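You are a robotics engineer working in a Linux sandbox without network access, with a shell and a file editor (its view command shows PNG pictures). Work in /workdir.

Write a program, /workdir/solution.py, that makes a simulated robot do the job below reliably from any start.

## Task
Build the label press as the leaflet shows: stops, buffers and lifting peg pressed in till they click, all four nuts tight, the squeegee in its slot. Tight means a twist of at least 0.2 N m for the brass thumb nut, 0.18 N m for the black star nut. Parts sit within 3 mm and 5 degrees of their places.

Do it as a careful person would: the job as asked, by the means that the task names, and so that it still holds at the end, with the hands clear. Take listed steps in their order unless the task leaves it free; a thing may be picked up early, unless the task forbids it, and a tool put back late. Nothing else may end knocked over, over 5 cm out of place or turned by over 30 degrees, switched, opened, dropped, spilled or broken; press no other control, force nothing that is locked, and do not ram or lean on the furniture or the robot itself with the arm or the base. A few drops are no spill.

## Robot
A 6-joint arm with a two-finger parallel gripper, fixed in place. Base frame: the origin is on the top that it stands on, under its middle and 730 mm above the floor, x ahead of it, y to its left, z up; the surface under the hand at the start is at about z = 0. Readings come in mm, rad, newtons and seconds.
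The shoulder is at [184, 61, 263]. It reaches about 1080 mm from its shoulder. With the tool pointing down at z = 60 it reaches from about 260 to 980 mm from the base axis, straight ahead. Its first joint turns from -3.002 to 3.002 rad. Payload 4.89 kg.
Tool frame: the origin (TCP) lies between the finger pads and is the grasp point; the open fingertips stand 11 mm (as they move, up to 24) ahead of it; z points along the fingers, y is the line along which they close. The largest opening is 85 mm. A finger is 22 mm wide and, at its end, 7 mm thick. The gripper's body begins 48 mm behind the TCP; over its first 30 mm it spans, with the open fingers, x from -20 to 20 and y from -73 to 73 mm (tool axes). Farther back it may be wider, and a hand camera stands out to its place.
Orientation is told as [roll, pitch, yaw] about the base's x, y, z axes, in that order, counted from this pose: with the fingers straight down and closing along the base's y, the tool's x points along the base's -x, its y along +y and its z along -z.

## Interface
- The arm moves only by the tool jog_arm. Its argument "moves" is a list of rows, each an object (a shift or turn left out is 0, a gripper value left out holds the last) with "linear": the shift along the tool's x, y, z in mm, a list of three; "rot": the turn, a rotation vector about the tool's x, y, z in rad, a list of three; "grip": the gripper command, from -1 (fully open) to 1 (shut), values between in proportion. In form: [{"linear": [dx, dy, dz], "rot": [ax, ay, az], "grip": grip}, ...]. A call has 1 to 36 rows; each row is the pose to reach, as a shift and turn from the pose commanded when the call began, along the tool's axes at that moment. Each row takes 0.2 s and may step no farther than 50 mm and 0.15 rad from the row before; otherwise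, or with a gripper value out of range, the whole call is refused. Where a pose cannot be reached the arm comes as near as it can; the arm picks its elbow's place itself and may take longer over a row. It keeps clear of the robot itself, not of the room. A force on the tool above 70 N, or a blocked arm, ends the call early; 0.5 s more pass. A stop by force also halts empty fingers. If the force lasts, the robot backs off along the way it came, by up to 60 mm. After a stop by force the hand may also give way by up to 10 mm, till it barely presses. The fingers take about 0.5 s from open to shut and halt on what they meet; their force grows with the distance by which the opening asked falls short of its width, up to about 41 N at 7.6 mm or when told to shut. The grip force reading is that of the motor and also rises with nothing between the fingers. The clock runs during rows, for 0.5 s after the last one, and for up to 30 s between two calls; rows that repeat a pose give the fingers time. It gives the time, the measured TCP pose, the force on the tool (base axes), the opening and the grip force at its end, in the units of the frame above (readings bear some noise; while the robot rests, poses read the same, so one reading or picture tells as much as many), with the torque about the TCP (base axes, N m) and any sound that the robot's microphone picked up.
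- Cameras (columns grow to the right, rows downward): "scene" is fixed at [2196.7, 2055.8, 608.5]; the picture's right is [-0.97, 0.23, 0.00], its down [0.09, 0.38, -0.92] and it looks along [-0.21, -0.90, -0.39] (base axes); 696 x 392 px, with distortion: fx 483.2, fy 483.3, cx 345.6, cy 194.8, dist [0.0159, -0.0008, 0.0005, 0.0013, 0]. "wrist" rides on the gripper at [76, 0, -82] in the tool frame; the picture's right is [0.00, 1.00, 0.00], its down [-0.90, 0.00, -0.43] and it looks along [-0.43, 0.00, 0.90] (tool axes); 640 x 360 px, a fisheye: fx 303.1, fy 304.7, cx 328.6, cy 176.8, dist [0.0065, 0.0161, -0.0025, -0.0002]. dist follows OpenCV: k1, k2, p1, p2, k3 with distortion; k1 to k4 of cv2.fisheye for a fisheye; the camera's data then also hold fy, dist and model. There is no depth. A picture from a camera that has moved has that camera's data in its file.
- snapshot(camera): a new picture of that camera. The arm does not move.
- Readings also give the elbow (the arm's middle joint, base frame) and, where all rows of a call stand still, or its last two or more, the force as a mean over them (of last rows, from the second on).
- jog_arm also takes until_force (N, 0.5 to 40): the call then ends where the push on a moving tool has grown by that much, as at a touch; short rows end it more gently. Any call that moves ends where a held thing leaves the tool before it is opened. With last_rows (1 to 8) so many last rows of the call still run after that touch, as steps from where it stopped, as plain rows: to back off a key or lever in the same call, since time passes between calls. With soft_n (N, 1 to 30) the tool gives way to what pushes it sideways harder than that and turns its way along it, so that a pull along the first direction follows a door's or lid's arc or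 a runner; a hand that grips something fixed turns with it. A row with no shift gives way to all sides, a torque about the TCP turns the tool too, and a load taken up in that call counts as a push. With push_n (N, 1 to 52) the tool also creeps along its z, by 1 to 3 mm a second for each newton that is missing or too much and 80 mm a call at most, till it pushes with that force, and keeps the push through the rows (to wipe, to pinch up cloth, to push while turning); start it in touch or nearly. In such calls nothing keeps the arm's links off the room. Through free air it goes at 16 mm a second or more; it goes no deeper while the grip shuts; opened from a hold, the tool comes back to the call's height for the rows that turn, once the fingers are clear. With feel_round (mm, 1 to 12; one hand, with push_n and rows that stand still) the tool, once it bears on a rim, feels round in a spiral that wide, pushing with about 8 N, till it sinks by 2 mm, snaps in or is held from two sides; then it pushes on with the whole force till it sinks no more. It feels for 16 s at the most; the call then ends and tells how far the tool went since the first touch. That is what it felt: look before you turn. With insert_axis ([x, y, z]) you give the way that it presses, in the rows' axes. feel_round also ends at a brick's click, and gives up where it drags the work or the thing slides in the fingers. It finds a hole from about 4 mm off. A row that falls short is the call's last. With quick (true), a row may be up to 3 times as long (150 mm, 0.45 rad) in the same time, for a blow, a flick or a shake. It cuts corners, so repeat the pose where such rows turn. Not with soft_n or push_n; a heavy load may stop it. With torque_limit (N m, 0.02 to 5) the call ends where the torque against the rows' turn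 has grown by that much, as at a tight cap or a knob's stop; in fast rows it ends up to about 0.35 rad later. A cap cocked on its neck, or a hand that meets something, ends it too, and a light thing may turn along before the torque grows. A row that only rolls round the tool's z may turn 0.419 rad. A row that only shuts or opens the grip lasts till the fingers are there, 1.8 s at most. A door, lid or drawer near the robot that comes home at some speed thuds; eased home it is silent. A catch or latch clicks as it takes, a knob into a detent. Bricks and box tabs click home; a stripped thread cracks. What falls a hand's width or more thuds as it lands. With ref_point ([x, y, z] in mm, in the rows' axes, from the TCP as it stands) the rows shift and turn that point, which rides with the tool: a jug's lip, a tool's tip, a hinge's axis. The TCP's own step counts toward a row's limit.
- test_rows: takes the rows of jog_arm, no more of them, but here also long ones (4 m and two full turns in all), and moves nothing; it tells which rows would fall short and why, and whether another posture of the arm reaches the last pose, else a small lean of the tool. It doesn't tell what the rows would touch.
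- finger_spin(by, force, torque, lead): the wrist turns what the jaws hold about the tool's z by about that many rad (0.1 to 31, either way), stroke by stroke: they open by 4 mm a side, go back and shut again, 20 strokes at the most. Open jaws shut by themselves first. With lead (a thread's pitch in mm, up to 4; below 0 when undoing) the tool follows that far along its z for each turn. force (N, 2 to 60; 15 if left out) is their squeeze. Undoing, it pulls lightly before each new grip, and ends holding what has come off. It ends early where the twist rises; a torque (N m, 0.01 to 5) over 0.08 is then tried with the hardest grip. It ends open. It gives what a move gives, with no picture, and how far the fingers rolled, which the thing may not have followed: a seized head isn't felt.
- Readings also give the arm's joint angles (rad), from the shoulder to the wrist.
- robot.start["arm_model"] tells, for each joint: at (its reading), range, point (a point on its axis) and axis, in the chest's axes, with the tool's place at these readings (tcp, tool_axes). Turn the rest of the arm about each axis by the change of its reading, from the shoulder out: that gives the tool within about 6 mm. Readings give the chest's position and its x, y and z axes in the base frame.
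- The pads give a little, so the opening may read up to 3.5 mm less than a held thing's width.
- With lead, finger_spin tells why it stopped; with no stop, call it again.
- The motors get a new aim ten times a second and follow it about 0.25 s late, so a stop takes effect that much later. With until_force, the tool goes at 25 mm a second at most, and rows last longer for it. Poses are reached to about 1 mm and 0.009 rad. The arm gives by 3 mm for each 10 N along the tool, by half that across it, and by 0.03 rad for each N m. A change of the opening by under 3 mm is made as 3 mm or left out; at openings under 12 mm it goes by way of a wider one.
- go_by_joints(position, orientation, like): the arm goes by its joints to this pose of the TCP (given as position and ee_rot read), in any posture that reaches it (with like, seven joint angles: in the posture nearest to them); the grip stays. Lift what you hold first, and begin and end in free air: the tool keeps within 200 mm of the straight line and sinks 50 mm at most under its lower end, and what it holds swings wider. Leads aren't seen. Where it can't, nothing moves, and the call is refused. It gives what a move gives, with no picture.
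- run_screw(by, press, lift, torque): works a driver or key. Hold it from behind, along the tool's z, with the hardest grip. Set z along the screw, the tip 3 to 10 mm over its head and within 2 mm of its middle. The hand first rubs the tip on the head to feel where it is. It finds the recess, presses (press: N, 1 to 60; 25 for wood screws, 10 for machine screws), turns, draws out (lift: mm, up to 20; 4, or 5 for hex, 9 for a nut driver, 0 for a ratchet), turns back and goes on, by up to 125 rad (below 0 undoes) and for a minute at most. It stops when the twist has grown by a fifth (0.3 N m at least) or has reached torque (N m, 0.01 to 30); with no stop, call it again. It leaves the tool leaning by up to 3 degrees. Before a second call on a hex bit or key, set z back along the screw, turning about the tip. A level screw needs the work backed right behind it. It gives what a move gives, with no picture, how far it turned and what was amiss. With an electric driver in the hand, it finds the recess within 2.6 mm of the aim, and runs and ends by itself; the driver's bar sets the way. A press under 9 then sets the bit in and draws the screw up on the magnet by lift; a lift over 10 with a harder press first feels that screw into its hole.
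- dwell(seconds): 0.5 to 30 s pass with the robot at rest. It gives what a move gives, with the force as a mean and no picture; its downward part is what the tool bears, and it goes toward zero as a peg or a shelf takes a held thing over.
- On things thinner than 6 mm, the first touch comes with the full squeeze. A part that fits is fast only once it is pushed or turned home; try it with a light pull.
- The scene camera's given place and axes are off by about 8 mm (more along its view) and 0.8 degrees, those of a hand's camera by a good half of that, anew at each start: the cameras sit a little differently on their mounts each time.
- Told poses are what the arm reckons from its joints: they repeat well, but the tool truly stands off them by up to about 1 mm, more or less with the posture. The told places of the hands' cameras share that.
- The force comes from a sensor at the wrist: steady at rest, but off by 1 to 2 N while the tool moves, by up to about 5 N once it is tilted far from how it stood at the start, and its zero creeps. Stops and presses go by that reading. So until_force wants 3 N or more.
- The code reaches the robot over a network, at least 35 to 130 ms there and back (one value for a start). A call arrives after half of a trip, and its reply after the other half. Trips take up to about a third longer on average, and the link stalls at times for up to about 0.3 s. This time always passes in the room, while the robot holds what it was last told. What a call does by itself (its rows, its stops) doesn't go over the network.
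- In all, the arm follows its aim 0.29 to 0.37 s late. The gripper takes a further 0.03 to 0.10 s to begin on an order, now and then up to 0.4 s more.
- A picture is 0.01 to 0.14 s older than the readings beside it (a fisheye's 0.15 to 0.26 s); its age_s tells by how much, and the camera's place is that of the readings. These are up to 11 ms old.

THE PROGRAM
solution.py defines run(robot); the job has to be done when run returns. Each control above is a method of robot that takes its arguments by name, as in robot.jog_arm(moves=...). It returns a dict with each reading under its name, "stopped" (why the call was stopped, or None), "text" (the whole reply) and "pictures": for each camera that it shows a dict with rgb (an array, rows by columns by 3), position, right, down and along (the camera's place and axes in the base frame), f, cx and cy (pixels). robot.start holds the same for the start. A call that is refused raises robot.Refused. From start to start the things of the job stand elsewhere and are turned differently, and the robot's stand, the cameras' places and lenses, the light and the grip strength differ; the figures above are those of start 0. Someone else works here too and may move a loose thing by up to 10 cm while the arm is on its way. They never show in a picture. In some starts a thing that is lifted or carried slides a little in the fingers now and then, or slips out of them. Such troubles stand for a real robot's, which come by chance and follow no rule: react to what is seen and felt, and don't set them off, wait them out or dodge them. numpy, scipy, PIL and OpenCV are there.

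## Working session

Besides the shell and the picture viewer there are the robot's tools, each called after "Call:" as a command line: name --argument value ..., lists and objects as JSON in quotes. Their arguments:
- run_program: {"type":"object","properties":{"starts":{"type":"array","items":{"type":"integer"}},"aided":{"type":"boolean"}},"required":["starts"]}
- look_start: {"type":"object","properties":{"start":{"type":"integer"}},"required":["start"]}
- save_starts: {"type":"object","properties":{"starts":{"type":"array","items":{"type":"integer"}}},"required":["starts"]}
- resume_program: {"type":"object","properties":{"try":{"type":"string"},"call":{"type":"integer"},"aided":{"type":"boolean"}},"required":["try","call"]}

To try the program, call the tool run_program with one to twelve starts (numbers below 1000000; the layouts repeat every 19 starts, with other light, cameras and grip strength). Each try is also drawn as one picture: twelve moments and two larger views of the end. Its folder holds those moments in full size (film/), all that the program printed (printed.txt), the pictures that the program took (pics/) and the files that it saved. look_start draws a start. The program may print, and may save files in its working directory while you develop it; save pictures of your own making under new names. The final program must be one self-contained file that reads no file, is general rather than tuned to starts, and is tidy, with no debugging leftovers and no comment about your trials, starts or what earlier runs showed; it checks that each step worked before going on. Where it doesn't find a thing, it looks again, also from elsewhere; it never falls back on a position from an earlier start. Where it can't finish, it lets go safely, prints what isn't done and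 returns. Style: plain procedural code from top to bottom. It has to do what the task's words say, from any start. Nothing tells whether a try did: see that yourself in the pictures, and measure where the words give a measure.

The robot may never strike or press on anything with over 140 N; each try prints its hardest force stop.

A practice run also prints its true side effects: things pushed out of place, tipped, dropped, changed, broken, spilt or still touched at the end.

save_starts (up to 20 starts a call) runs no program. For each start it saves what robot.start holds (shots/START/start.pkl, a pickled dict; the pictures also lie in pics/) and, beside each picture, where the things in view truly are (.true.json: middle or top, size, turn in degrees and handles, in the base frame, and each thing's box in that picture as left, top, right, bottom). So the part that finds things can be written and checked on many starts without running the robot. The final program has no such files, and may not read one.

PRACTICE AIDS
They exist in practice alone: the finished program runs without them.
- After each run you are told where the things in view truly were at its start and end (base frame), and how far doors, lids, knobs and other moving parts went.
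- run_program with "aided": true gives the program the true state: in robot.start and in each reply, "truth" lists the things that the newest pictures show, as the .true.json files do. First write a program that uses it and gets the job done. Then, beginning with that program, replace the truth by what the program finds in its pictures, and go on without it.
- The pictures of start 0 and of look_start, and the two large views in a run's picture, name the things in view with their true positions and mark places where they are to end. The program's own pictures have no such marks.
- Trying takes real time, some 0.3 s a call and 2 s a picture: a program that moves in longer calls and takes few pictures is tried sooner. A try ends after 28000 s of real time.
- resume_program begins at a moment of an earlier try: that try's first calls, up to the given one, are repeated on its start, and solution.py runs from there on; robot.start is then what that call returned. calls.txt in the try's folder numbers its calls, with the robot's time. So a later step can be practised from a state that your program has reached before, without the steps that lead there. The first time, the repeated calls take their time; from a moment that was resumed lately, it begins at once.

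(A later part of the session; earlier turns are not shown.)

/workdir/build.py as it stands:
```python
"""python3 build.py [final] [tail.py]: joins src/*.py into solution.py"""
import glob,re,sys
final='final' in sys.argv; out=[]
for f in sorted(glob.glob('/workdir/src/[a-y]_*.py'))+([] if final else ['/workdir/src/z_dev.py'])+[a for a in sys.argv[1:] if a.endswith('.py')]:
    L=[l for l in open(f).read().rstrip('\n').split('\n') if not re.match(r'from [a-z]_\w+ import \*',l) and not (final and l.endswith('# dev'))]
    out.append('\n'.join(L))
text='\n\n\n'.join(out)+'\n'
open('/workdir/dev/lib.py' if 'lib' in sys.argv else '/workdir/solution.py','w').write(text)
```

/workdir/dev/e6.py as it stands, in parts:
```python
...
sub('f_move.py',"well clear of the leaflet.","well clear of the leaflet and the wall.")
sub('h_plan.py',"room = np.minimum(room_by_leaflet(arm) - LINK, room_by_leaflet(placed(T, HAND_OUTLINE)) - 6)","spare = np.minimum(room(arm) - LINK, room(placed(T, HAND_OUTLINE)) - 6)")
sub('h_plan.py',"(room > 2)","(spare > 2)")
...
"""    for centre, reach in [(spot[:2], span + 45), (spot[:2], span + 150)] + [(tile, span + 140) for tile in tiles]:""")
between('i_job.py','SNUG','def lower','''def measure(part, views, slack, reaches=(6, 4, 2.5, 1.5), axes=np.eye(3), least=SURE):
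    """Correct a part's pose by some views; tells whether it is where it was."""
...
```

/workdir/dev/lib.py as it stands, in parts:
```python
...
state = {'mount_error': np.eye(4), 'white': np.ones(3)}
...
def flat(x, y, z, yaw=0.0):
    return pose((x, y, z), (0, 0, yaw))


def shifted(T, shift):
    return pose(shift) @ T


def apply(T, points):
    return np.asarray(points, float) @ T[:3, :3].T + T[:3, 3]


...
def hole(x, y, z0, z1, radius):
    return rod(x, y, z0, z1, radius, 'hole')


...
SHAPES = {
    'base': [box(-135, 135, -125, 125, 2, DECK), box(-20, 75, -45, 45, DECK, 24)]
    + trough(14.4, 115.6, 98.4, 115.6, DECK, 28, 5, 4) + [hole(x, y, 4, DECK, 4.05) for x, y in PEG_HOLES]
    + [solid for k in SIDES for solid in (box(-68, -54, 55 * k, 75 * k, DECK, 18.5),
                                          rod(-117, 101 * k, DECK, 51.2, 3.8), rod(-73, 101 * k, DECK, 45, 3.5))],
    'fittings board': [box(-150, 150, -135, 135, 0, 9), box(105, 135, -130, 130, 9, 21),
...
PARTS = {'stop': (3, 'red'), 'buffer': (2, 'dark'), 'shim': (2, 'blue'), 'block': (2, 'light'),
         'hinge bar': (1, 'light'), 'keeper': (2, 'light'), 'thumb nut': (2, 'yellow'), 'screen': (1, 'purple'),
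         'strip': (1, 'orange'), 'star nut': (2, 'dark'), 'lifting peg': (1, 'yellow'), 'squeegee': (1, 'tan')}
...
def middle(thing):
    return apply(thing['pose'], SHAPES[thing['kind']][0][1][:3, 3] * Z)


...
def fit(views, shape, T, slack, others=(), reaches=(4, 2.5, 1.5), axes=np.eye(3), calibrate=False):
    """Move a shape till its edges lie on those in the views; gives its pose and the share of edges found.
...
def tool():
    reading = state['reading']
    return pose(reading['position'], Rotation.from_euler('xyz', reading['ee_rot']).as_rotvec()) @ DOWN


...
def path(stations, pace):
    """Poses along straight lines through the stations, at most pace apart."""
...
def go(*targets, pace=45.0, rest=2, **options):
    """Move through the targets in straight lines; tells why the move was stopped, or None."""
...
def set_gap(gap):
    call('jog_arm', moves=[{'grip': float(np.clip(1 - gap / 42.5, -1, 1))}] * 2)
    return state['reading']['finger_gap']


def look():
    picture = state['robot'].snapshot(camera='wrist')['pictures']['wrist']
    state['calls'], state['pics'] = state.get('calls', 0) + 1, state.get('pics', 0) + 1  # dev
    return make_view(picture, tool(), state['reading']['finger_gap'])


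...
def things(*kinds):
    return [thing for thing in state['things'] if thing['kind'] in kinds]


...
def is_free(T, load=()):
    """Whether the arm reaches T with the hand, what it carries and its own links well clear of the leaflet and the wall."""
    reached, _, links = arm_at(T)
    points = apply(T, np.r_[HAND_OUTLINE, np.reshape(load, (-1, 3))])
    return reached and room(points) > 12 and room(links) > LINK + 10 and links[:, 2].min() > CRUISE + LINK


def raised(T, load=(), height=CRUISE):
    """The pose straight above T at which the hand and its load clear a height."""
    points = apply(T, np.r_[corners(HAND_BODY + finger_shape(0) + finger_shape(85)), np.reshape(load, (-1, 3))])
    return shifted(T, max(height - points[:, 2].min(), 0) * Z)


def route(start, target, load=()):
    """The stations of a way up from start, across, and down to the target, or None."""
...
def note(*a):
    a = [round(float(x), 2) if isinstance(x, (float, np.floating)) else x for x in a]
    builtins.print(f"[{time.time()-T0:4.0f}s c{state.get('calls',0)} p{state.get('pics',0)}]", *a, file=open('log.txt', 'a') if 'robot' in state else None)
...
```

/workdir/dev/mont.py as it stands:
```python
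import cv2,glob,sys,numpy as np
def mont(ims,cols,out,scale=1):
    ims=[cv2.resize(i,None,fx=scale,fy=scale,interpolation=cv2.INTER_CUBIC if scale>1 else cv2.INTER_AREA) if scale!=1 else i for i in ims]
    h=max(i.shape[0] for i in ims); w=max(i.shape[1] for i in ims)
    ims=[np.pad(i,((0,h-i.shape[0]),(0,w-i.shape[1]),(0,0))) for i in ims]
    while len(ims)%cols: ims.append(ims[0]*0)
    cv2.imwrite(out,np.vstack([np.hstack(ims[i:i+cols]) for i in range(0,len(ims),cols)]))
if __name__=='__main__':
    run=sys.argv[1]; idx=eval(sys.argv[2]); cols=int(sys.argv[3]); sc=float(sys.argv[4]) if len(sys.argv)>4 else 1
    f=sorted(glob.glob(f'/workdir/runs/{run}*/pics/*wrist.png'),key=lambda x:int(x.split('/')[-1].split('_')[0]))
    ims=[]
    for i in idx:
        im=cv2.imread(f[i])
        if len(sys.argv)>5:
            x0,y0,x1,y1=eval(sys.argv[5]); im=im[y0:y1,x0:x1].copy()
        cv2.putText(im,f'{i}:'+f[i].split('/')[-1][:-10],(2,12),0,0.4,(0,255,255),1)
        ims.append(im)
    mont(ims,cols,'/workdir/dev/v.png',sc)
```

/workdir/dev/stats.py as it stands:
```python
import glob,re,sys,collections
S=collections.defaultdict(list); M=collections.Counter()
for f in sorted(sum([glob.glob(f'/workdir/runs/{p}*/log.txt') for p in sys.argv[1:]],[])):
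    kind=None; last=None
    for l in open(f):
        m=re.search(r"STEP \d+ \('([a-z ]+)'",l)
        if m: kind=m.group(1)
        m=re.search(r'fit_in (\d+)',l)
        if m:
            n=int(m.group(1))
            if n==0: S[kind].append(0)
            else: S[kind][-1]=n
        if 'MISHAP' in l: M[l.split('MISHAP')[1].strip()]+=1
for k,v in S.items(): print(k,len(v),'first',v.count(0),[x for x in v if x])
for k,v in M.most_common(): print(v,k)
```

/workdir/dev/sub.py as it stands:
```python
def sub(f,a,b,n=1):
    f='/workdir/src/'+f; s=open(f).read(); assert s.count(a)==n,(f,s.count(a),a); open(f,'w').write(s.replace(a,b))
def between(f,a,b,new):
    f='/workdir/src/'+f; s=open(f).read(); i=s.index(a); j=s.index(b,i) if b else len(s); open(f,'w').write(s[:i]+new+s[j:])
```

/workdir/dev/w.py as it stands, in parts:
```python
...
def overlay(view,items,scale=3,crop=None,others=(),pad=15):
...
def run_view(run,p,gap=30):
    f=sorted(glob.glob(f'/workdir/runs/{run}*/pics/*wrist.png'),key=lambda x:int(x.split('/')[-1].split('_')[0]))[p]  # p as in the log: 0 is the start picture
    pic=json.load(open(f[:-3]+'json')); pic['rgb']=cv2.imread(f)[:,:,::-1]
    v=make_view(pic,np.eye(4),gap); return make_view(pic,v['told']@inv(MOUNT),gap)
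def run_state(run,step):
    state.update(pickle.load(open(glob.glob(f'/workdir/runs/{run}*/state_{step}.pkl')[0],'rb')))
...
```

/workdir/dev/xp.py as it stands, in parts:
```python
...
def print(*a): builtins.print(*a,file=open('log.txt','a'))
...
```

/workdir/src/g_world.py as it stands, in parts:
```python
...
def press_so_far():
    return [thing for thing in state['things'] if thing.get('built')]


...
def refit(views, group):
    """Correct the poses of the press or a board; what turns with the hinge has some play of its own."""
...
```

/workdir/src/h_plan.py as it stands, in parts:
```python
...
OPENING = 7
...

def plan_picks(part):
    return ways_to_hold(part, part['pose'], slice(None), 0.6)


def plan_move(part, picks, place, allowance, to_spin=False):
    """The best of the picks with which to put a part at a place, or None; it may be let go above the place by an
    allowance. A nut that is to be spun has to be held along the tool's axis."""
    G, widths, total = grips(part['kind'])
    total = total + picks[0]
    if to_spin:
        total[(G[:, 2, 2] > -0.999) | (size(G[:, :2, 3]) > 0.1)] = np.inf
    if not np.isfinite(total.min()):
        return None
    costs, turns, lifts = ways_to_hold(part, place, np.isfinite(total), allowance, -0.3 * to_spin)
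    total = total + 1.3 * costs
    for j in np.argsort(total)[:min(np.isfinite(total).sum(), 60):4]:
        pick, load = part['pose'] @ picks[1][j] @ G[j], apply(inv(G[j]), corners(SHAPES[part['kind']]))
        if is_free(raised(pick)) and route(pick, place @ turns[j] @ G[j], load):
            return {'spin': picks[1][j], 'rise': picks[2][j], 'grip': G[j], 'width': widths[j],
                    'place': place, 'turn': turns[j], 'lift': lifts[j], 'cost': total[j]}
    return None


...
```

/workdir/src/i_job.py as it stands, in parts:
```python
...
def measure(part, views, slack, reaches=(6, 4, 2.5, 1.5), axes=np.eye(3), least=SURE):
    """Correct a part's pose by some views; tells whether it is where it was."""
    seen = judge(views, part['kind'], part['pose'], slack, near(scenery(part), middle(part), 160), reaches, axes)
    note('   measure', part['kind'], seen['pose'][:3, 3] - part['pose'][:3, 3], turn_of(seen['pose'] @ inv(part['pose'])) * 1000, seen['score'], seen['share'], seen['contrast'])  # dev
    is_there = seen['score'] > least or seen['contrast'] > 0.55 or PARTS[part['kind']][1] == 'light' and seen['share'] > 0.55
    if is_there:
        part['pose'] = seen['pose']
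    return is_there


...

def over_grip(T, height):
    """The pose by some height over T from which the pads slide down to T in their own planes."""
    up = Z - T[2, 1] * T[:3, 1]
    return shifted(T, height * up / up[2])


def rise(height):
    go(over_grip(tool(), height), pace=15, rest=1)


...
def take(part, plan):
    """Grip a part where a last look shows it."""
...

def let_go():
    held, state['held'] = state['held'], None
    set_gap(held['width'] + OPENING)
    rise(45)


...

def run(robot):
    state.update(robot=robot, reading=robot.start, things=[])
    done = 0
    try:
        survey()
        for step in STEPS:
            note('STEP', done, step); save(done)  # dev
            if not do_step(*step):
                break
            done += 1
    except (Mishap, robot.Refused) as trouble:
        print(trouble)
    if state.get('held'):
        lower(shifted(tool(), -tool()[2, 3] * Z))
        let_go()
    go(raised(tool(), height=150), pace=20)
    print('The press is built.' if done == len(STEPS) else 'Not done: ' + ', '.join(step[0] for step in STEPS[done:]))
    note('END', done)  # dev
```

```bash
cd /workdir/dev; ls ../runs/031_start49/pics | head -20 | tr '\n' ' '; cat > t_sc.py <<'E'
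from w import *
ims=[]
for run,p in (('031_start49',2),('030_start49',2),('030_start49',3)):
    run_state('027_start49',18)
    v=run_view(run,p,21.6)
    peg=things('lifting peg')[0]; sc=things('screen')[0]
    peg['pose']=flat(*v['tool'][:2,3],v['tool'][2,3]-(87.1-49.6),0)
    refit([v],press_so_far())
    T,share=fit([v],SHAPES['lifting peg'],peg['pose'],(1,1,0.15,0.006,0.01,0.006),(),(4,2.5,1.5),v['tool'][:3,:3])
    print(share,(inv(v['tool'])@T)[:3,3], apply(inv(sc['pose']),T[:3,3]))
    H,share=fit([v],[hole(84,0,0,18,4.1)],sc['pose'],(3,3,0.01,1e-4,1e-4,1e-4),(),(4,2.5,1.5)); print('hole',share,(inv(sc['pose'])@H)[:3,3])
    ims.append(overlay(v,[(SHAPES['lifting peg'],T),(SHAPES['screen'],sc['pose'])],5)[160*5:280*5,280*5:380*5])
mont(ims,3,'/workdir/dev/v.png')
E
python3 t_sc.py
```

```text
503_wrist.json 503_wrist.png 507_wrist.json 507_wrist.png 514_wrist.json 514_wrist.png 527_wrist.json 527_wrist.png 530_wrist.json 530_wrist.png 537_wrist.json 537_wrist.png 543_wrist.json 543_wrist.png [   0s c449 p92]    refit base [ 0.56  0.22 -0.13] [ 0.06 -0.28 -1.84] 0.86
[   0s c449 p92]    refit star nut [-0.06  2.4  -0.  ] [0.   0.   2.68] 0.78
0.4138763455976787 [-0.01  0.08 37.5 ] [83.52 -2.65 41.6 ]
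hole 1.0 [0.03 0.05 0.  ]
[   0s c449 p92]    refit base [ 0.09  0.56 -0.08] [-0.06 -0.29 -1.51] 0.86
[   0s c449 p92]    refit star nut [-0.1   2.42  0.  ] [0.   0.   2.59] 0.77
0.4092755918806832 [-0.3   0.28 37.49] [83.36 -2.28 42.25]
hole 1.0 [-0.02  0.03  0.  ]
[   1s c449 p92]    refit base [ 0.61  0.31 -0.08] [ 0.04 -0.18 -1.71] 0.74
[   1s c449 p92]    refit star nut [-0.56 -1.27 -0.  ] [ 0.   -0.    3.18] 0.2
0.31823899349689533 [-0.91  0.46 37.48] [80.98  4.13 41.09]
hole 0.24999999999999994 [2.6  0.08 0.  ]
```

View /workdir/dev/v.png

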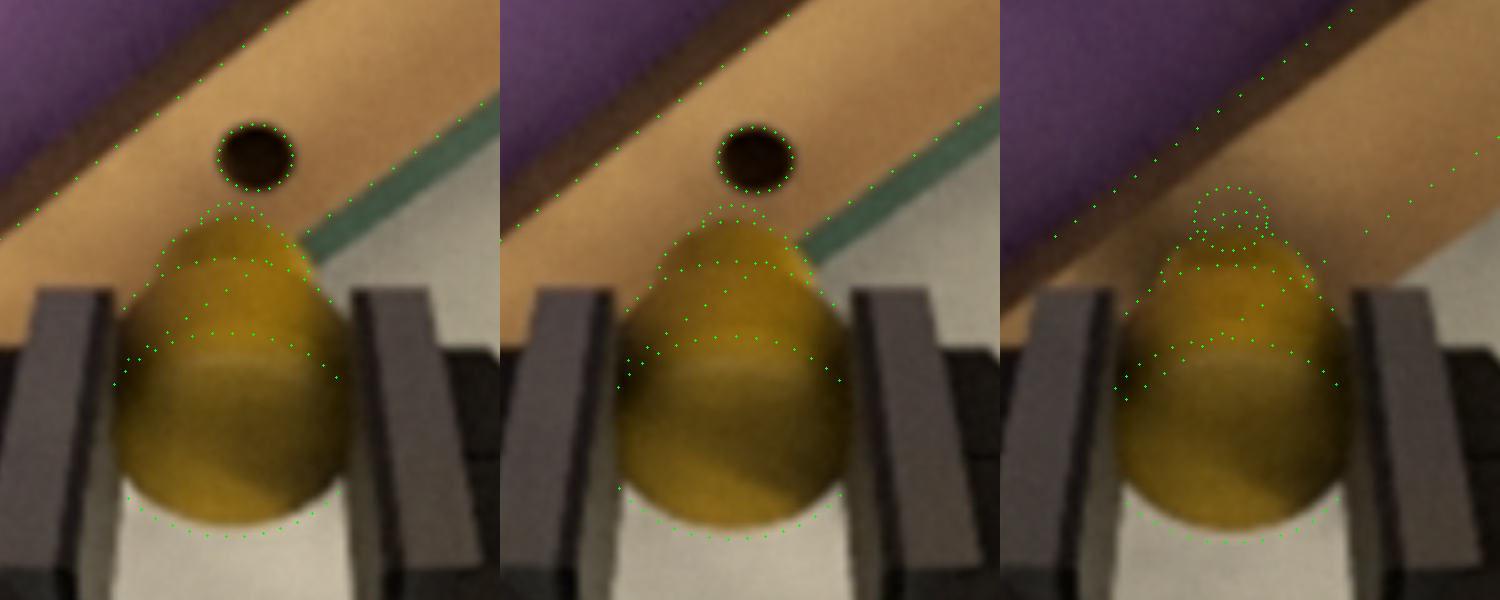

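```bash
cd /workdir; grep -B2 -A3 "fit_in 0" runs/031_start49/log.txt | sed -E 's/stopped jog_arm stopped in row ([0-9]+)[^[]*/STOP \1 /' | cut -c1-150 | head -8;  grep -B1 -A2 "fit_in 0" runs/030_start49/log.txt | sed -E 's/stopped jog_arm stopped in row ([0-9]+)[^[]*/STOP \1 /' | cut -c1-150 | head -20
```

```text
[  28s c460 p94]    measure lifting peg [ 0.03 -0.07  0.  ] [ 0.08  0.4  -0.  ] 0.3 0.35 0.76
[  37s c462 p94]    STOP 4 [545.0, -337.8, 91.5] [-1.3, -0.1, 0.8]
[  37s c462 p94]    fit_in 0 (0, 0) left 9.09 depth -0.0 [-1.3, -0.1, 0.8] [-0.01, -0.05, 0.02]
[  73s c463 p94]    STOP 2 [543.5, -340.5, 87.1] [-0.1, -1.2, 0.7]
[  73s c463 p94]    felt [-1.79 -2.68  4.69] [-0.1, -1.2, 0.7]
[  73s c463 p94]     press [0. 0. 0.] [ 543.5 -340.5   87.1] False
--
[ 125s c483 p97]    refit lifting peg [ 0.03  0.38 -0.  ] [ 0.01  0.01 -0.49] 0.86
[1983s c462 p94]    STOP 5 [544.4, -337.6, 90.3] [-1.6, 0.5, 2.2]
[1983s c462 p94]    fit_in 0 (0, 0) left 7.55 depth -0.0 [-1.6, 0.5, 2.2] [-0.11, -0.08, 0.02]
[2022s c463 p94]    STOP 2 [543.5, -336.0, 87.6] [-0.2, -0.1, 1.4]
[2022s c463 p94]    felt [-1.15  1.13  4.85] [-0.2, -0.1, 1.4]
--
[2348s c544 p101]    STOP 6 [545.2, -339.2, 90.0] [-1.5, 0.4, 1.8]
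[2348s c544 p101]    fit_in 0 (0, 0) left 7.32 depth -0.0 [-1.5, 0.4, 1.8] [-0.04, -0.12, 0.02]
[2382s c545 p101]    STOP 2 [544.2, -336.9, 87.0] [-0.8, 0.6, 1.1]
[2382s c545 p101]    felt [-0.94  2.11  4.32] [-0.8, 0.6, 1.1]
--
[2719s c626 p108]    STOP 6 [545.2, -335.9, 89.2] [0.1, 1.0, 1.9]
[2719s c626 p108]    fit_in 0 (0, 0) left 6.54 depth -0.0 [0.1, 1.0, 1.9] [-0.03, -0.1, 0.01]
[2753s c627 p108]    STOP 2 [544.9, -334.6, 86.1] [-0.5, 0.2, 1.2]
[2753s c627 p108]    felt [0.2  1.99 3.44] [-0.5, 0.2, 1.2]
--
[3097s c708 p115]    STOP 5 [544.1, -335.7, 86.0] [-0.4, -0.3, 1.3]
[3097s c708 p115]    fit_in 0 (0, 0) left 6.56 depth -0.0 [-0.4, -0.3, 1.3] [0.06, -0.12, 0.02]
[3129s c709 p115]    STOP 2 [545.0, -335.3, 81.9] [-0.6, -0.1, 1.7]
[3129s c709 p115]    felt [0.69 1.15 2.46] [-0.6, -0.1, 1.7]
--
```

```bash
cd /workdir; grep -B4 -A9 "block is not where" runs/027_start49/log.txt | grep -v stopped | sed -E 's/np\.float64\((-?[0-9]+\.[0-9])[0-9e-]*\)/\1/g' | cut -c1-220; grep -B6 -A12 "did not get the strip" runs/027_start43/log.txt | grep -v stopped | sed -E 's/np\.float64\((-?[0-9]+\.[0-9])[0-9e-]*\)/\1/g'| cut -c1-220; grep -h "block\|strip" runs/027_start49/log.txt | head -3
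```

```text
[ 450s c245 p54]    measure shim [ 0.47  0.05 -1.14] [0.65 4.2  1.36] 0.69 0.7 0.98
[ 450s c245 p54] STEP 7 ('block', 'base', (-95, -101, 19))
[ 450s c245 p54]   plan block [338.2 -83.   16.4] yaw 130 tilt 0 score 0.74 sh 0.93 ('goal', 1.2, 26.0, -0.0)
[ 455s c250 p55]    measure block [ 0. -0. -0.] [-0. -0.  0.] 0.0 0.0 0.0
[ 455s c250 p55]   MISHAP the block is not where it was
[ 461s c256 p57]    refit base [-0.19  0.08 -0.4 ] [-0.14  0.63  1.13] 0.88
[ 465s c260 p59]    measure block [ 0. -0. -0.] [-0. -0.  0.] 0.0 0.0 0.0
[ 466s c260 p59]    search block [338.19 -83.02] 80.47 ['block [349.4 -27.7  16.4] yaw 129 tilt 0 score 0.69 sh 0.85']
[ 466s c260 p59]   plan block [349.4 -27.7  16.4] yaw 129 tilt 0 score 0.69 sh 0.85 ('goal', 1.4, 26.0, -0.0)
[ 470s c264 p60]    measure block [ 0.01  0.09 -0.08] [4.08 1.97 2.9 ] 0.75 1.0 0.57
[ 473s c266 p60]    pick short -0.25 [-0.3, -0.1, -0.1]
[ 474s c267 p60]    gap 25.9 26.0 [-0.6, 0.2, -0.2]
[ 482s c271 p61]    refit base [0.08 0.05 0.23] [0.72 0.06 0.71] 0.84
[ 482s c271 p61]    measure block [-0.25  0.49 -0.06] [-1.59 -2.72  8.04] 0.64 0.99 0.41
[1396s c395 p78]    measure screen [-0.16  0.06  0.02] [ 4.49  5.65 -4.67] 0.56 1.0 0.31
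[1396s c395 p78] STEP 15 ('strip', 'hinge bar', (31, 0, 26))
[1396s c395 p78]   plan strip [ 615.1 -739.1   13. ] yaw -0 tilt 0 score 0.46 sh 0.51 ('goal', 3.2, 20.0, -0.0)
[1401s c400 p79]    measure strip [-0.23  1.53 -0.03] [-6.84 -0.02 -4.44] 0.47 0.5 0.89
[1403s c402 p79]    pick short 0.4 [-0.5, -0.4, -0.3]
[1404s c403 p79]    gap 0.0 20.0 [-0.2, 0.0, -0.8]
[1404s c403 p79]   MISHAP the fingers did not get the strip
[1410s c409 p81]    refit base [-0.54  0.25 -0.4 ] [ 0.59 -0.3   0.84] 0.86
[1415s c413 p83]    measure strip [ 3.23 -1.01 -1.86] [72.98 15.32  5.15] 0.11 0.32 0.13
[1415s c413 p83]    search strip [ 614.85 -737.53] 120.66 ['strip [ 623.1 -738.8    4. ] yaw -1 tilt 0 score 0.94 sh 0.99']
[1415s c413 p83]   plan strip [ 623.1 -738.8    4. ] yaw -1 tilt 0 score 0.94 sh 0.99 None
[1420s c417 p83]    nudge [15.71  6.51  0.  ] [0.2, -0.2, 1.0] [ 624.5 -733.5   33.1]
[1424s c418 p83]    nudged [-4.0, -1.6, 9.3] [ 639.4 -730.    33. ]
[1442s c426 p85]    search strip [ 638.84 -732.32] 120.66 ['strip [ 639.  -733.9    4. ] yaw -1 tilt 0 score 1.00 sh 1.00']
[1442s c426 p85]   plan strip [ 639.  -733.9    4. ] yaw -1 tilt 0 score 1.00 sh 1.00 ('goal', 3.7, 20.0, -0.0)
[1447s c430 p86]    measure strip [ 0.05  0.05 -0.01] [-7.95  0.15  0.31] 0.99 1.0 0.98
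[1449s c432 p86]    pick short 0.33 [-0.6, -0.2, -0.3]
[1450s c433 p86]    gap 20.0 20.0 [-1.3, 0.5, 1.7]
[ 169s c65 p32] block [338.2 -83.   16.4] yaw 130 tilt 0 score 0.74 sh 0.93
[ 169s c65 p32] block [333.4  60.8  16.4] yaw 90 tilt 0 score 0.68 sh 0.91
[ 169s c65 p32] strip [ 622.9 -624.5   15.6] yaw 13 tilt 24 score 0.82 sh 0.95
```

```bash
cd /workdir; python3 - <<'E'
import sys; sys.path.insert(0,'dev')
from sub import *
sub('i_job.py',"""    is_there = seen['score'] > least or seen['contrast'] > 0.55 or PARTS[part['kind']][1] == 'light' and seen['share'] > 0.55
""","""    is_there = (seen['score'] > least or seen['contrast'] > max(0.55, 1.7 * least)
                or PARTS[part['kind']][1] == 'light' and seen['share'] > 0.55)
""")
between('i_job.py',"def over_grip","def rise","")
sub('h_plan.py',"def plan_picks",'''def over_grip(T, height):
    """The pose by some height over T from which the pads slide down to T in their own planes."""
    up = Z - T[2, 1] * T[:3, 1]
    return shifted(T, height * up / up[2])


def plan_picks''')
sub('h_plan.py',"if is_free(raised(pick)) and route(pick, place @ turns[j] @ G[j], load):","if route(pick, place @ turns[j] @ G[j], load) and route(tool(), over_grip(pick, 45)):")
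sub('i_job.py',"def run(robot):",'''def centre_hinge():
    """Slide what turns with the hinge to the middle of its play."""
    base, strip = things('base')[0], things('strip')[0]
    for _ in range(3):
        off = np.mean([apply(inv(base['pose']), middle(thing))[1] for thing in things('hinge bar', 'screen')])
        note('  hinge off', [apply(inv(base['pose']), middle(thing))[:2] for thing in things('hinge bar', 'screen')])  # dev
        plan = abs(off) > 1.2 and plan_move(strip, plan_picks(strip), strip['pose'], 0.6)
        if not plan:
            return
        take(strip, plan)
        go(shifted(tool(), -off * base['pose'][:3, 1]), pace=1)
        let_go()
        refit([look()], press_so_far())


def run(robot):''')
sub('i_job.py',"""            done += 1
    except""","""            done += 1
        else:
            centre_hinge()
    except""")
sub('i_job.py',"""        let_go()
    go(raised(tool(), height=150), pace=20)""","""        let_go()
    set_gap(state['reading']['finger_gap'] + OPENING)
    go(raised(tool(), height=150), pace=20)""")
sub('i_job.py',"""    print('The press is built.'""","""    for thing in press_so_far(): note('final', thing['kind'], apply(inv(things('base')[0]['pose']), thing['pose'][:3, 3]))  # dev
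    print('The press is built.'""")
E
sed -n 1,30p dev/p1.py; python3 build.py
```

```text
from w import *
def brief(p,part):
    A=part['pose']@p['spin']@p['grip']; B=p['place']@p['turn']@p['grip']; L=lambda T:round(np.degrees(np.arccos(np.clip(-T[2,2],-1,1))))
    return f"{p['cost']:.1f}"+(f" L{L(A)}/{L(B)}" if L(A)+L(B)>4 else '')+(f" up{p['lift']:.1f}" if p['lift']>0.05 else '')+(f" w{p['width']:.0f}" if part['kind'] in PEGS and abs(p['width']-2*SHAPES[part['kind']][0][2][0])>.1 else '')
for n in eval(sys.argv[1]):
    world(n); out=[]; t0=time.time()
    for kind,host,place in STEPS:
        goal=things('base')[0]['pose']@pose({'base':(0,0,0),'hinge bar':(-95,0,18.7),'screen':(20,0,26.7)}[host])@pose(place)
        if not loose(kind): out.append(f'no {kind}'); state['things'].append({'kind':kind,'pose':goal,'built':True}); continue
        part=max(loose(kind),key=lambda t:t['pose'][2,2]+t['score']); t1=time.time(); s=kind[:4]; show=False
        for _ in range(6):
            p=plan_way(part,goal,2)
            if not p: s+=f' FAIL picks={np.isfinite(plan_picks(part)[0]).sum()}'; show=True; break
            s+=' '+('' if p['place'] is goal else 'R' if kind in PEGS and p['place'][2,2]>.9 else 'P')+brief(p,part); show|=p['cost']>5 or p['place'] is not goal; part['pose']=p['place']
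            if p['place'] is goal: break
        if show: out.append(s+(f' [{time.time()-t1:.0f}s]' if time.time()-t1>9 else ''))
        part['pose']=goal; part['built']=True
    print(n,', '.join(out),f'{time.time()-t0:.0f}s',flush=True)
```

Call:
run_program --starts '[57,58,59,60,61,62,63,64]'

```text
start 57: the program ran to its end; ended at 740 s after 507 calls; force stops 0; side effects: none; picture: runs/032_start57/film.png
truly, at the start (base frame, mm): press base middle [441.0, -339.0, 26.0], turned 90.0 degrees; blue shim middle [416.0, -129.0, 20.0], turned 90.0 degrees; white bearing block middle [319.0, -79.0, 16.0], turned 77.0 degrees; keeper plate middle [416.0, -9.0, 21.0], turned 90.0 degrees; blue shim middle [416.0, -69.0, 20.0], turned 90.0 degrees; white bearing block middle [329.0, 16.0, 16.0], turned -180.0 degrees; keeper plate middle [416.0, 51.0, 21.0], turned 90.0 degrees; hinge bar middle [522.0, -627.0, 31.0], turned 93.0 degrees; label screen middle [316.0, -693.0, 18.0], turned 129.0 degrees; orange clamp strip middle [631.0, -597.0, 4.0], turned 95.0 degrees; small squeegee middle [354.0, -532.0, 38.0], turned 93.0 degrees; red lay stop middle [333.0, 71.0, 16.0], turned 12.0 degrees; red lay stop middle [456.0, -167.0, 16.0], turned 20.0 degrees; red lay stop middle [530.0, -59.0, 16.0], turned -65.0 degrees; black buffer middle [561.0, -17.0, 23.0], turned 90.0 degrees; black buffer middle [536.0, -122.0, 18.0], turned 165.0 degrees
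truly, at the end (base frame, mm): press base middle [441.0, -339.0, 26.0], turned 90.0 degrees; blue shim middle [416.0, -129.0, 20.0], turned 90.0 degrees; white bearing block middle [319.0, -79.0, 16.0], turned 77.0 degrees; keeper plate middle [416.0, -9.0, 21.0], turned 90.0 degrees; blue shim middle [416.0, -69.0, 20.0], turned 90.0 degrees; white bearing block middle [329.0, 16.0, 16.0], turned -180.0 degrees; keeper plate middle [416.0, 51.0, 21.0], turned 90.0 degrees; hinge bar middle [522.0, -627.0, 31.0], turned 93.0 degrees; label screen middle [316.0, -693.0, 18.0], turned 129.0 degrees; orange clamp strip middle [631.0, -597.0, 4.0], turned 95.0 degrees; small squeegee middle [354.0, -532.0, 38.0], turned 93.0 degrees; red lay stop middle [413.0, -314.0, 15.0], turned 47.0 degrees; red lay stop middle [413.0, -364.0, 15.0], turned 4.0 degrees; red lay stop middle [471.0, -392.0, 15.0], turned -68.0 degrees; black buffer middle [545.0, -399.0, 16.0], turned 57.0 degrees; black buffer middle [533.0, -115.0, 17.0], turned 127.0 degrees
buffer: the buffer is not where it was
buffer: the buffer is not where it was
buffer: the buffer is not where it was
buffer: the buffer is not where it was
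buffer: the buffer is not where it was
buffer: the buffer is not where it was
buffer: the buffer is not where it was
buffer: the buffer is not where it was
buffer: the buffer is not where it was
buffer: the buffer is not where it was
buffer: the buffer is not where it was
buffer: the buffer is not where it was
buffer: the buffer is not where it was
Not done: buffer, shim, shim, block, block, hinge bar, keeper, keeper, thumb nut, thumb nut, screen, strip, star nut, star nut, lifting peg, squeegee

start 58: the program ran to its end; ended at 1695 s after 635 calls; force stops 5, the hardest at 70 N; side effects: none; picture: runs/032_start58/film.png
truly, at the start (base frame, mm): press base middle [442.0, -389.0, 26.0], turned 90.0 degrees; blue shim middle [417.0, -179.0, 19.0], turned 90.0 degrees; white bearing block middle [329.0, -111.0, 16.0], turned 56.0 degrees; keeper plate middle [417.0, -59.0, 21.0], turned 90.0 degrees; blue shim middle [417.0, -119.0, 19.0], turned 90.0 degrees; white bearing block middle [330.0, -34.0, 16.0], turned -180.0 degrees; keeper plate middle [417.0, 1.0, 21.0], turned 90.0 degrees; hinge bar middle [508.0, -688.0, 31.0], turned 95.0 degrees; label screen middle [338.0, -797.0, 18.0], turned 44.0 degrees; orange clamp strip middle [603.0, -678.0, 14.0], turned 87.0 degrees; small squeegee middle [337.0, -598.0, 38.0], turned 95.0 degrees; red lay stop middle [562.0, -199.0, 22.0], turned 90.0 degrees; red lay stop middle [468.0, -215.0, 16.0], turned -79.0 degrees; red lay stop middle [322.0, -187.0, 16.0], turned 82.0 degrees; black buffer middle [562.0, -67.0, 23.0], turned 90.0 degrees; black buffer middle [532.0, -12.0, 18.0], turned -172.0 degrees
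truly, at the end (base frame, mm): press base middle [440.0, -387.0, 26.0], turned 89.0 degrees; blue shim middle [344.0, -487.0, 16.0], turned 90.0 degrees; white bearing block middle [346.0, -284.0, 26.0], turned 90.0 degrees; keeper plate middle [345.0, -487.0, 37.0], turned 90.0 degrees; blue shim middle [345.0, -285.0, 16.0], turned 90.0 degrees; white bearing block middle [345.0, -487.0, 26.0], turned -91.0 degrees; keeper plate middle [347.0, -285.0, 37.0], turned 88.0 degrees; hinge bar middle [363.0, -385.0, 41.0], turned 90.0 degrees; label screen middle [460.0, -386.0, 36.0], turned 90.0 degrees; orange clamp strip middle [376.0, -385.0, 49.0], turned 90.0 degrees; small squeegee middle [507.0, -281.0, 43.0], turned 89.0 degrees; brass thumb nut middle [322.0, -486.0, 49.0], turned 50.0 degrees; brass thumb nut middle [324.0, -284.0, 49.0], turned -84.0 degrees; black star nut middle [376.0, -430.0, 61.0], turned 38.0 degrees; black star nut middle [376.0, -340.0, 61.0], turned 36.0 degrees; yellow lifting peg middle [544.0, -386.0, 52.0], turned -12.0 degrees
truly, parts that move: white proof box left lid wing turns from 90 (shut) to 0 (open) degrees: 0 at the start, 0 to 0 on the way, 0 at the end; white proof box lid turns from 90 (shut) to 0 (open) degrees: 0 at the start, 0 to 0 on the way, 0 at the end; white proof box left side turns from 90 (shut) to 0 (open) degrees: 0 at the start, 0 to 0 on the way, 0 at the end; white proof box lid flap turns from 90 (shut) to 0 (open) degrees: 0 at the start, 0 to 0 on the way, 0 at the end
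stop: the stop is not where it was
buffer: the hand was stopped on its way
buffer: the buffer is not where it was
buffer: the buffer is not where it was
block: the hand was stopped as it rose
keeper: the hand was stopped as it rose
The press is built.

start 59: the program ran to its end; ended at 1606 s after 618 calls; force stops 4, the hardest at 70 N; side effects: none; picture: runs/032_start59/film.png
truly, at the start (base frame, mm): press base middle [467.0, -426.0, 26.0], turned -91.0 degrees; blue shim middle [417.0, -229.0, 20.0], turned 90.0 degrees; white bearing block middle [330.0, -194.0, 16.0], turned -180.0 degrees; keeper plate middle [417.0, -109.0, 21.0], turned 90.0 degrees; blue shim middle [417.0, -169.0, 20.0], turned 90.0 degrees; white bearing block middle [324.0, -107.0, 16.0], turned -67.0 degrees; keeper plate middle [417.0, -49.0, 21.0], turned 90.0 degrees; hinge bar middle [523.0, -728.0, 31.0], turned 91.0 degrees; label screen middle [346.0, -860.0, 18.0], turned -41.0 degrees; orange clamp strip middle [590.0, -727.0, 21.0], turned 91.0 degrees; small squeegee middle [387.0, -700.0, 38.0], turned -102.0 degrees; red lay stop middle [399.0, -264.0, 16.0], turned 172.0 degrees; red lay stop middle [531.0, -101.0, 16.0], turned 47.0 degrees; red lay stop middle [343.0, -247.0, 16.0], turned -163.0 degrees; black buffer middle [491.0, -109.0, 18.0], turned 70.0 degrees; brass thumb nut middle [478.0, -256.0, 17.0], turned 104.0 degrees
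truly, at the end (base frame, mm): press base middle [467.0, -425.0, 26.0], turned -91.0 degrees; white bearing block middle [563.0, -325.0, 26.0], turned -91.0 degrees; keeper plate middle [560.0, -527.0, 38.0], turned 89.0 degrees; white bearing block middle [561.0, -527.0, 26.0], turned -90.0 degrees; keeper plate middle [562.0, -325.0, 38.0], turned 89.0 degrees; hinge bar middle [544.0, -425.0, 41.0], turned -90.0 degrees; label screen middle [447.0, -425.0, 36.0], turned -90.0 degrees; orange clamp strip middle [531.0, -425.0, 49.0], turned 90.0 degrees; small squeegee middle [400.0, -531.0, 43.0], turned -91.0 degrees; brass thumb nut middle [585.0, -326.0, 50.0], turned 79.0 degrees; black star nut middle [531.0, -380.0, 61.0], turned 113.0 degrees; black star nut middle [531.0, -470.0, 61.0], turned 36.0 degrees; yellow lifting peg middle [363.0, -425.0, 53.0], turned 51.0 degrees; fittings board middle [442.0, -139.0, 11.0], turned 90.0 degrees; screen board middle [440.0, -729.0, 12.0], turned 91.0 degrees; press leaflet middle [132.0, -389.0, 133.0], turned 91.0 degrees
truly, parts that move: white proof box left lid wing turns from 90 (shut) to 0 (open) degrees: 0 at the start, 0 to 0 on the way, 0 at the end; white proof box lid flap turns from 90 (shut) to 0 (open) degrees: 0 at the start, 0 to 0 on the way, 0 at the end; white proof box lid turns from 90 (shut) to 0 (open) degrees: 0 at the start, 0 to 0 on the way, 0 at the end
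stop: the stop is not where it was put
stop: the stop is not where it was put
The press is built.

start 60: the program ran to its end; ended at 624 s after 396 calls; force stops 0; side effects: none; picture: runs/032_start60/film.png
truly, at the start (base frame, mm): press base middle [506.0, -432.0, 26.0], turned -176.0 degrees; blue shim middle [417.0, -229.0, 20.0], turned 90.0 degrees; white bearing block middle [343.0, -238.0, 16.0], turned -17.0 degrees; keeper plate middle [417.0, -109.0, 21.0], turned 90.0 degrees; blue shim middle [417.0, -169.0, 20.0], turned 90.0 degrees; white bearing block middle [322.0, -64.0, 16.0], turned 4.0 degrees; keeper plate middle [417.0, -49.0, 21.0], turned 90.0 degrees; hinge bar middle [524.0, -739.0, 31.0], turned 90.0 degrees; label screen middle [328.0, -864.0, 18.0], turned 36.0 degrees; orange clamp strip middle [594.0, -702.0, 19.0], turned 79.0 degrees; small squeegee middle [362.0, -634.0, 38.0], turned 90.0 degrees; red lay stop middle [562.0, -249.0, 22.0], turned 90.0 degrees; red lay stop middle [562.0, -205.0, 22.0], turned 90.0 degrees; red lay stop middle [327.0, -151.0, 16.0], turned -100.0 degrees; black buffer middle [562.0, -117.0, 23.0], turned 90.0 degrees; black buffer middle [562.0, -73.0, 23.0], turned 90.0 degrees
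truly, at the end (base frame, mm): press base middle [506.0, -432.0, 26.0], turned -175.0 degrees; blue shim middle [417.0, -229.0, 20.0], turned 90.0 degrees; white bearing block middle [343.0, -238.0, 16.0], turned -17.0 degrees; keeper plate middle [417.0, -109.0, 21.0], turned 90.0 degrees; blue shim middle [417.0, -169.0, 20.0], turned 90.0 degrees; white bearing block middle [322.0, -64.0, 16.0], turned 4.0 degrees; hinge bar middle [524.0, -739.0, 31.0], turned 90.0 degrees; label screen middle [328.0, -864.0, 18.0], turned 36.0 degrees; orange clamp strip middle [594.0, -702.0, 19.0], turned 79.0 degrees; small squeegee middle [362.0, -634.0, 38.0], turned 90.0 degrees; red lay stop middle [535.0, -476.0, 21.0], turned -175.0 degrees; red lay stop middle [558.0, -487.0, 21.0], turned 157.0 degrees; red lay stop middle [533.0, -458.0, 16.0], turned -12.0 degrees; screen board middle [442.0, -739.0, 12.0], turned 90.0 degrees; fittings board middle [442.0, -139.0, 11.0], turned 90.0 degrees; press leaflet middle [145.0, -361.0, 133.0], turned 90.0 degrees
truly, parts that move: white proof box left side turns from 90 (shut) to 0 (open) degrees: 0 at the start, 0 to 0 on the way, 0 at the end
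stop: the hand was stopped on its way
stop: the stop has shifted in the fingers
stop: the stop did not click
stop: the stop is not where it was put
stop: the stop did not click
stop: the stop did not click
stop: the stop did not click
stop: the stop did not click
stop: the stop did not click
Not done: stop, stop, stop, buffer, buffer, shim, shim, block, block, hinge bar, keeper, keeper, thumb nut, thumb nut, screen, strip, star nut, star nut, lifting peg, squeegee

start 61: the program ran to its end; ended at 1573 s after 577 calls; force stops 3, the hardest at 70 N; side effects: none; picture: runs/032_start61/film.png
truly, at the start (base frame, mm): press base middle [442.0, -439.0, 26.0], turned 90.0 degrees; blue shim middle [417.0, -229.0, 20.0], turned 90.0 degrees; white bearing block middle [330.0, -194.0, 16.0], turned 180.0 degrees; keeper plate middle [417.0, -109.0, 21.0], turned 90.0 degrees; blue shim middle [417.0, -169.0, 20.0], turned 90.0 degrees; white bearing block middle [330.0, -84.0, 16.0], turned 180.0 degrees; keeper plate middle [417.0, -49.0, 21.0], turned 90.0 degrees; hinge bar middle [539.0, -860.0, 31.0], turned 83.0 degrees; label screen middle [361.0, -849.0, 18.0], turned 109.0 degrees; orange clamp strip middle [626.0, -731.0, 11.0], turned -105.0 degrees; small squeegee middle [371.0, -656.0, 38.0], turned 88.0 degrees; red lay stop middle [493.0, -199.0, 16.0], turned -61.0 degrees; red lay stop middle [341.0, -263.0, 16.0], turned 170.0 degrees; brass thumb nut middle [484.0, -265.0, 17.0], turned 131.0 degrees; black star nut middle [523.0, -11.0, 17.0], turned 76.0 degrees; press leaflet middle [141.0, -408.0, 133.0], turned 88.0 degrees
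truly, at the end (base frame, mm): press base middle [441.0, -437.0, 26.0], turned 89.0 degrees; white bearing block middle [345.0, -537.0, 26.0], turned -90.0 degrees; keeper plate middle [347.0, -335.0, 38.0], turned 89.0 degrees; white bearing block middle [347.0, -335.0, 26.0], turned -90.0 degrees; keeper plate middle [345.0, -536.0, 38.0], turned 89.0 degrees; hinge bar middle [364.0, -436.0, 41.0], turned 90.0 degrees; label screen middle [461.0, -437.0, 36.0], turned 89.0 degrees; orange clamp strip middle [377.0, -436.0, 49.0], turned 89.0 degrees; small squeegee middle [507.0, -330.0, 43.0], turned 90.0 degrees; brass thumb nut middle [325.0, -335.0, 50.0], turned -53.0 degrees; black star nut middle [377.0, -481.0, 61.0], turned -17.0 degrees; black star nut middle [377.0, -391.0, 61.0], turned 30.0 degrees; yellow lifting peg middle [545.0, -438.0, 52.0], turned 50.0 degrees; press leaflet middle [141.0, -408.0, 133.0], turned 88.0 degrees; fittings board middle [442.0, -139.0, 11.0], turned 90.0 degrees; screen board middle [447.0, -764.0, 12.0], turned 88.0 degrees
truly, parts that move: white proof box left lid wing turns from 90 (shut) to 0 (open) degrees: 0 at the start, 0 to 0 on the way, 0 at the end; white proof box left side turns from 90 (shut) to 0 (open) degrees: 0 at the start, 0 to 0 on the way, 0 at the end; white proof box lid turns from 90 (shut) to 0 (open) degrees: 0 at the start, 0 to 0 on the way, 0 at the end; white proof box back wall turns from 90 (shut) to 0 (open) degrees: -0 at the start, -0 to -0 on the way, -0 at the end; white proof box front wall turns from 90 (shut) to 0 (open) degrees: -0 at the start, -0 to -0 on the way, -0 at the end
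shim: the shim is not where it was put
The press is built.

start 62: the program ran to its end; ended at 1603 s after 577 calls; force stops 0; side effects: none; picture: runs/032_start62/film.png
truly, at the start (base frame, mm): press base middle [442.0, -439.0, 26.0], turned 90.0 degrees; blue shim middle [417.0, -229.0, 19.0], turned 90.0 degrees; white bearing block middle [323.0, -238.0, 16.0], turned -68.0 degrees; keeper plate middle [417.0, -109.0, 21.0], turned 90.0 degrees; blue shim middle [417.0, -169.0, 19.0], turned 90.0 degrees; white bearing block middle [314.0, -56.0, 16.0], turned 0.0 degrees; keeper plate middle [417.0, -49.0, 21.0], turned 90.0 degrees; hinge bar middle [531.0, -749.0, 31.0], turned -98.0 degrees; label screen middle [313.0, -847.0, 18.0], turned 154.0 degrees; orange clamp strip middle [614.0, -739.0, 9.0], turned -91.0 degrees; small squeegee middle [358.0, -671.0, 38.0], turned 89.0 degrees; red lay stop middle [532.0, -233.0, 16.0], turned -168.0 degrees; red lay stop middle [478.0, -266.0, 16.0], turned 110.0 degrees; red lay stop middle [562.0, -161.0, 22.0], turned 90.0 degrees; black buffer middle [354.0, -89.0, 18.0], turned 0.0 degrees; black buffer middle [334.0, -160.0, 18.0], turned 0.0 degrees
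truly, at the end (base frame, mm): press base middle [442.0, -438.0, 26.0], turned 89.0 degrees; blue shim middle [345.0, -538.0, 16.0], turned 89.0 degrees; white bearing block middle [348.0, -335.0, 26.0], turned -90.0 degrees; keeper plate middle [348.0, -336.0, 37.0], turned 89.0 degrees; blue shim middle [348.0, -335.0, 16.0], turned 90.0 degrees; white bearing block middle [345.0, -538.0, 26.0], turned -91.0 degrees; keeper plate middle [346.0, -537.0, 37.0], turned 89.0 degrees; hinge bar middle [364.0, -436.0, 41.0], turned 89.0 degrees; label screen middle [461.0, -437.0, 36.0], turned 89.0 degrees; orange clamp strip middle [377.0, -436.0, 49.0], turned -91.0 degrees; small squeegee middle [509.0, -332.0, 43.0], turned 89.0 degrees; brass thumb nut middle [324.0, -537.0, 49.0], turned 41.0 degrees; brass thumb nut middle [326.0, -336.0, 49.0], turned 57.0 degrees; black star nut middle [378.0, -391.0, 61.0], turned -99.0 degrees; black star nut middle [377.0, -481.0, 61.0], turned -82.0 degrees; yellow lifting peg middle [545.0, -439.0, 52.0], turned 56.0 degrees
truly, parts that move: white proof box left lid wing turns from 90 (shut) to 0 (open) degrees: 0 at the start, 0 to 0 on the way, 0 at the end; white proof box lid flap turns from 90 (shut) to 0 (open) degrees: 0 at the start, 0 to 0 on the way, 0 at the end; white proof box right lid wing turns from 90 (shut) to 0 (open) degrees: 0 at the start, 0 to 0 on the way, 0 at the end; white proof box lid turns from 90 (shut) to 0 (open) degrees: 0 at the start, 0 to 0 on the way, 0 at the end; white proof box left front ear turns from 90 (shut) to 0 (open) degrees: -0 at the start, -0 to -0 on the way, -0 at the end; white proof box front wall turns from 90 (shut) to 0 (open) degrees: -0 at the start, -0 to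 -0 on the way, -0 at the end
stop: the stop is not where it was put
strip: the fingers did not get the strip
star nut: the star nut is not where it was
The press is built.

start 63: the program ran to its end; ended at 1549 s after 530 calls; force stops 0; side effects: none; picture: runs/032_start63/film.png
truly, at the start (base frame, mm): press base middle [391.0, -439.0, 26.0], turned 90.0 degrees; blue shim middle [351.0, -240.0, 20.0], turned 87.0 degrees; white bearing block middle [265.0, -239.0, 16.0], turned -18.0 degrees; keeper plate middle [358.0, -120.0, 21.0], turned 87.0 degrees; blue shim middle [355.0, -180.0, 20.0], turned 87.0 degrees; white bearing block middle [267.0, -27.0, 16.0], turned -87.0 degrees; keeper plate middle [362.0, -60.0, 21.0], turned 87.0 degrees; hinge bar middle [474.0, -743.0, 31.0], turned 95.0 degrees; label screen middle [289.0, -842.0, 18.0], turned -142.0 degrees; orange clamp strip middle [541.0, -691.0, 20.0], turned 104.0 degrees; small squeegee middle [302.0, -654.0, 38.0], turned 95.0 degrees; red lay stop middle [495.0, -269.0, 22.0], turned 87.0 degrees; red lay stop middle [497.0, -225.0, 22.0], turned 87.0 degrees; red lay stop middle [500.0, -181.0, 22.0], turned 87.0 degrees; black buffer middle [503.0, -137.0, 23.0], turned 87.0 degrees; black buffer middle [480.0, -87.0, 18.0], turned -141.0 degrees
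truly, at the end (base frame, mm): press base middle [391.0, -437.0, 26.0], turned 89.0 degrees; white bearing block middle [295.0, -537.0, 26.0], turned 90.0 degrees; keeper plate middle [298.0, -335.0, 38.0], turned 89.0 degrees; blue shim middle [298.0, -335.0, 16.0], turned 89.0 degrees; keeper plate middle [295.0, -536.0, 38.0], turned 89.0 degrees; hinge bar middle [313.0, -436.0, 41.0], turned 89.0 degrees; label screen middle [411.0, -437.0, 36.0], turned 89.0 degrees; orange clamp strip middle [327.0, -435.0, 49.0], turned 89.0 degrees; small squeegee middle [457.0, -331.0, 43.0], turned 89.0 degrees; brass thumb nut middle [276.0, -334.0, 50.0], turned 55.0 degrees; black star nut middle [328.0, -391.0, 61.0], turned 172.0 degrees; black star nut middle [326.0, -481.0, 61.0], turned 57.0 degrees; yellow lifting peg middle [495.0, -438.0, 52.0], turned 64.0 degrees; press leaflet middle [82.0, -455.0, 133.0], turned 85.0 degrees; fittings board middle [382.0, -152.0, 11.0], turned 87.0 degrees; screen board middle [392.0, -750.0, 12.0], turned 95.0 degrees
truly, parts that move: white proof box left side turns from 90 (shut) to 0 (open) degrees: 0 at the start, 0 to 0 on the way, 0 at the end; white proof box left lid wing turns from 90 (shut) to 0 (open) degrees: 0 at the start, 0 to 0 on the way, 0 at the end; white proof box lid flap turns from 90 (shut) to 0 (open) degrees: 0 at the start, 0 to 0 on the way, 0 at the end; white proof box lid turns from 90 (shut) to 0 (open) degrees: 0 at the start, 0 to 0 on the way, 0 at the end
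stop: the stop slipped out of the fingers
star nut: the fingers did not get the star nut
The press is built.

start 64: the simulator could not run this start; take another
```

```bash
cd /workdir; python3 dev/stats.py 032
```

```text
stop 31 first 28 [3, 1, 1]
buffer 11 first 11 []
shim 10 first 10 []
block 10 first 10 []
hinge bar 5 first 5 []
keeper 10 first 10 []
thumb nut 10 first 10 []
screen 5 first 5 []
strip 5 first 5 []
star nut 10 first 10 []
lifting peg 5 first 5 []
squeegee 5 first 2 [2, 1, 2]
15 the buffer is not where it was
6 the stop did not click
4 the stop is not where it was put
2 the hand was stopped on its way
2 the hand was stopped as it rose
1 the stop is not where it was
1 the stop has shifted in the fingers
1 the shim is not where it was put
1 the fingers did not get the strip
1 the star nut is not where it was
1 the stop slipped out of the fingers
1 the fingers did not get the star nut
```

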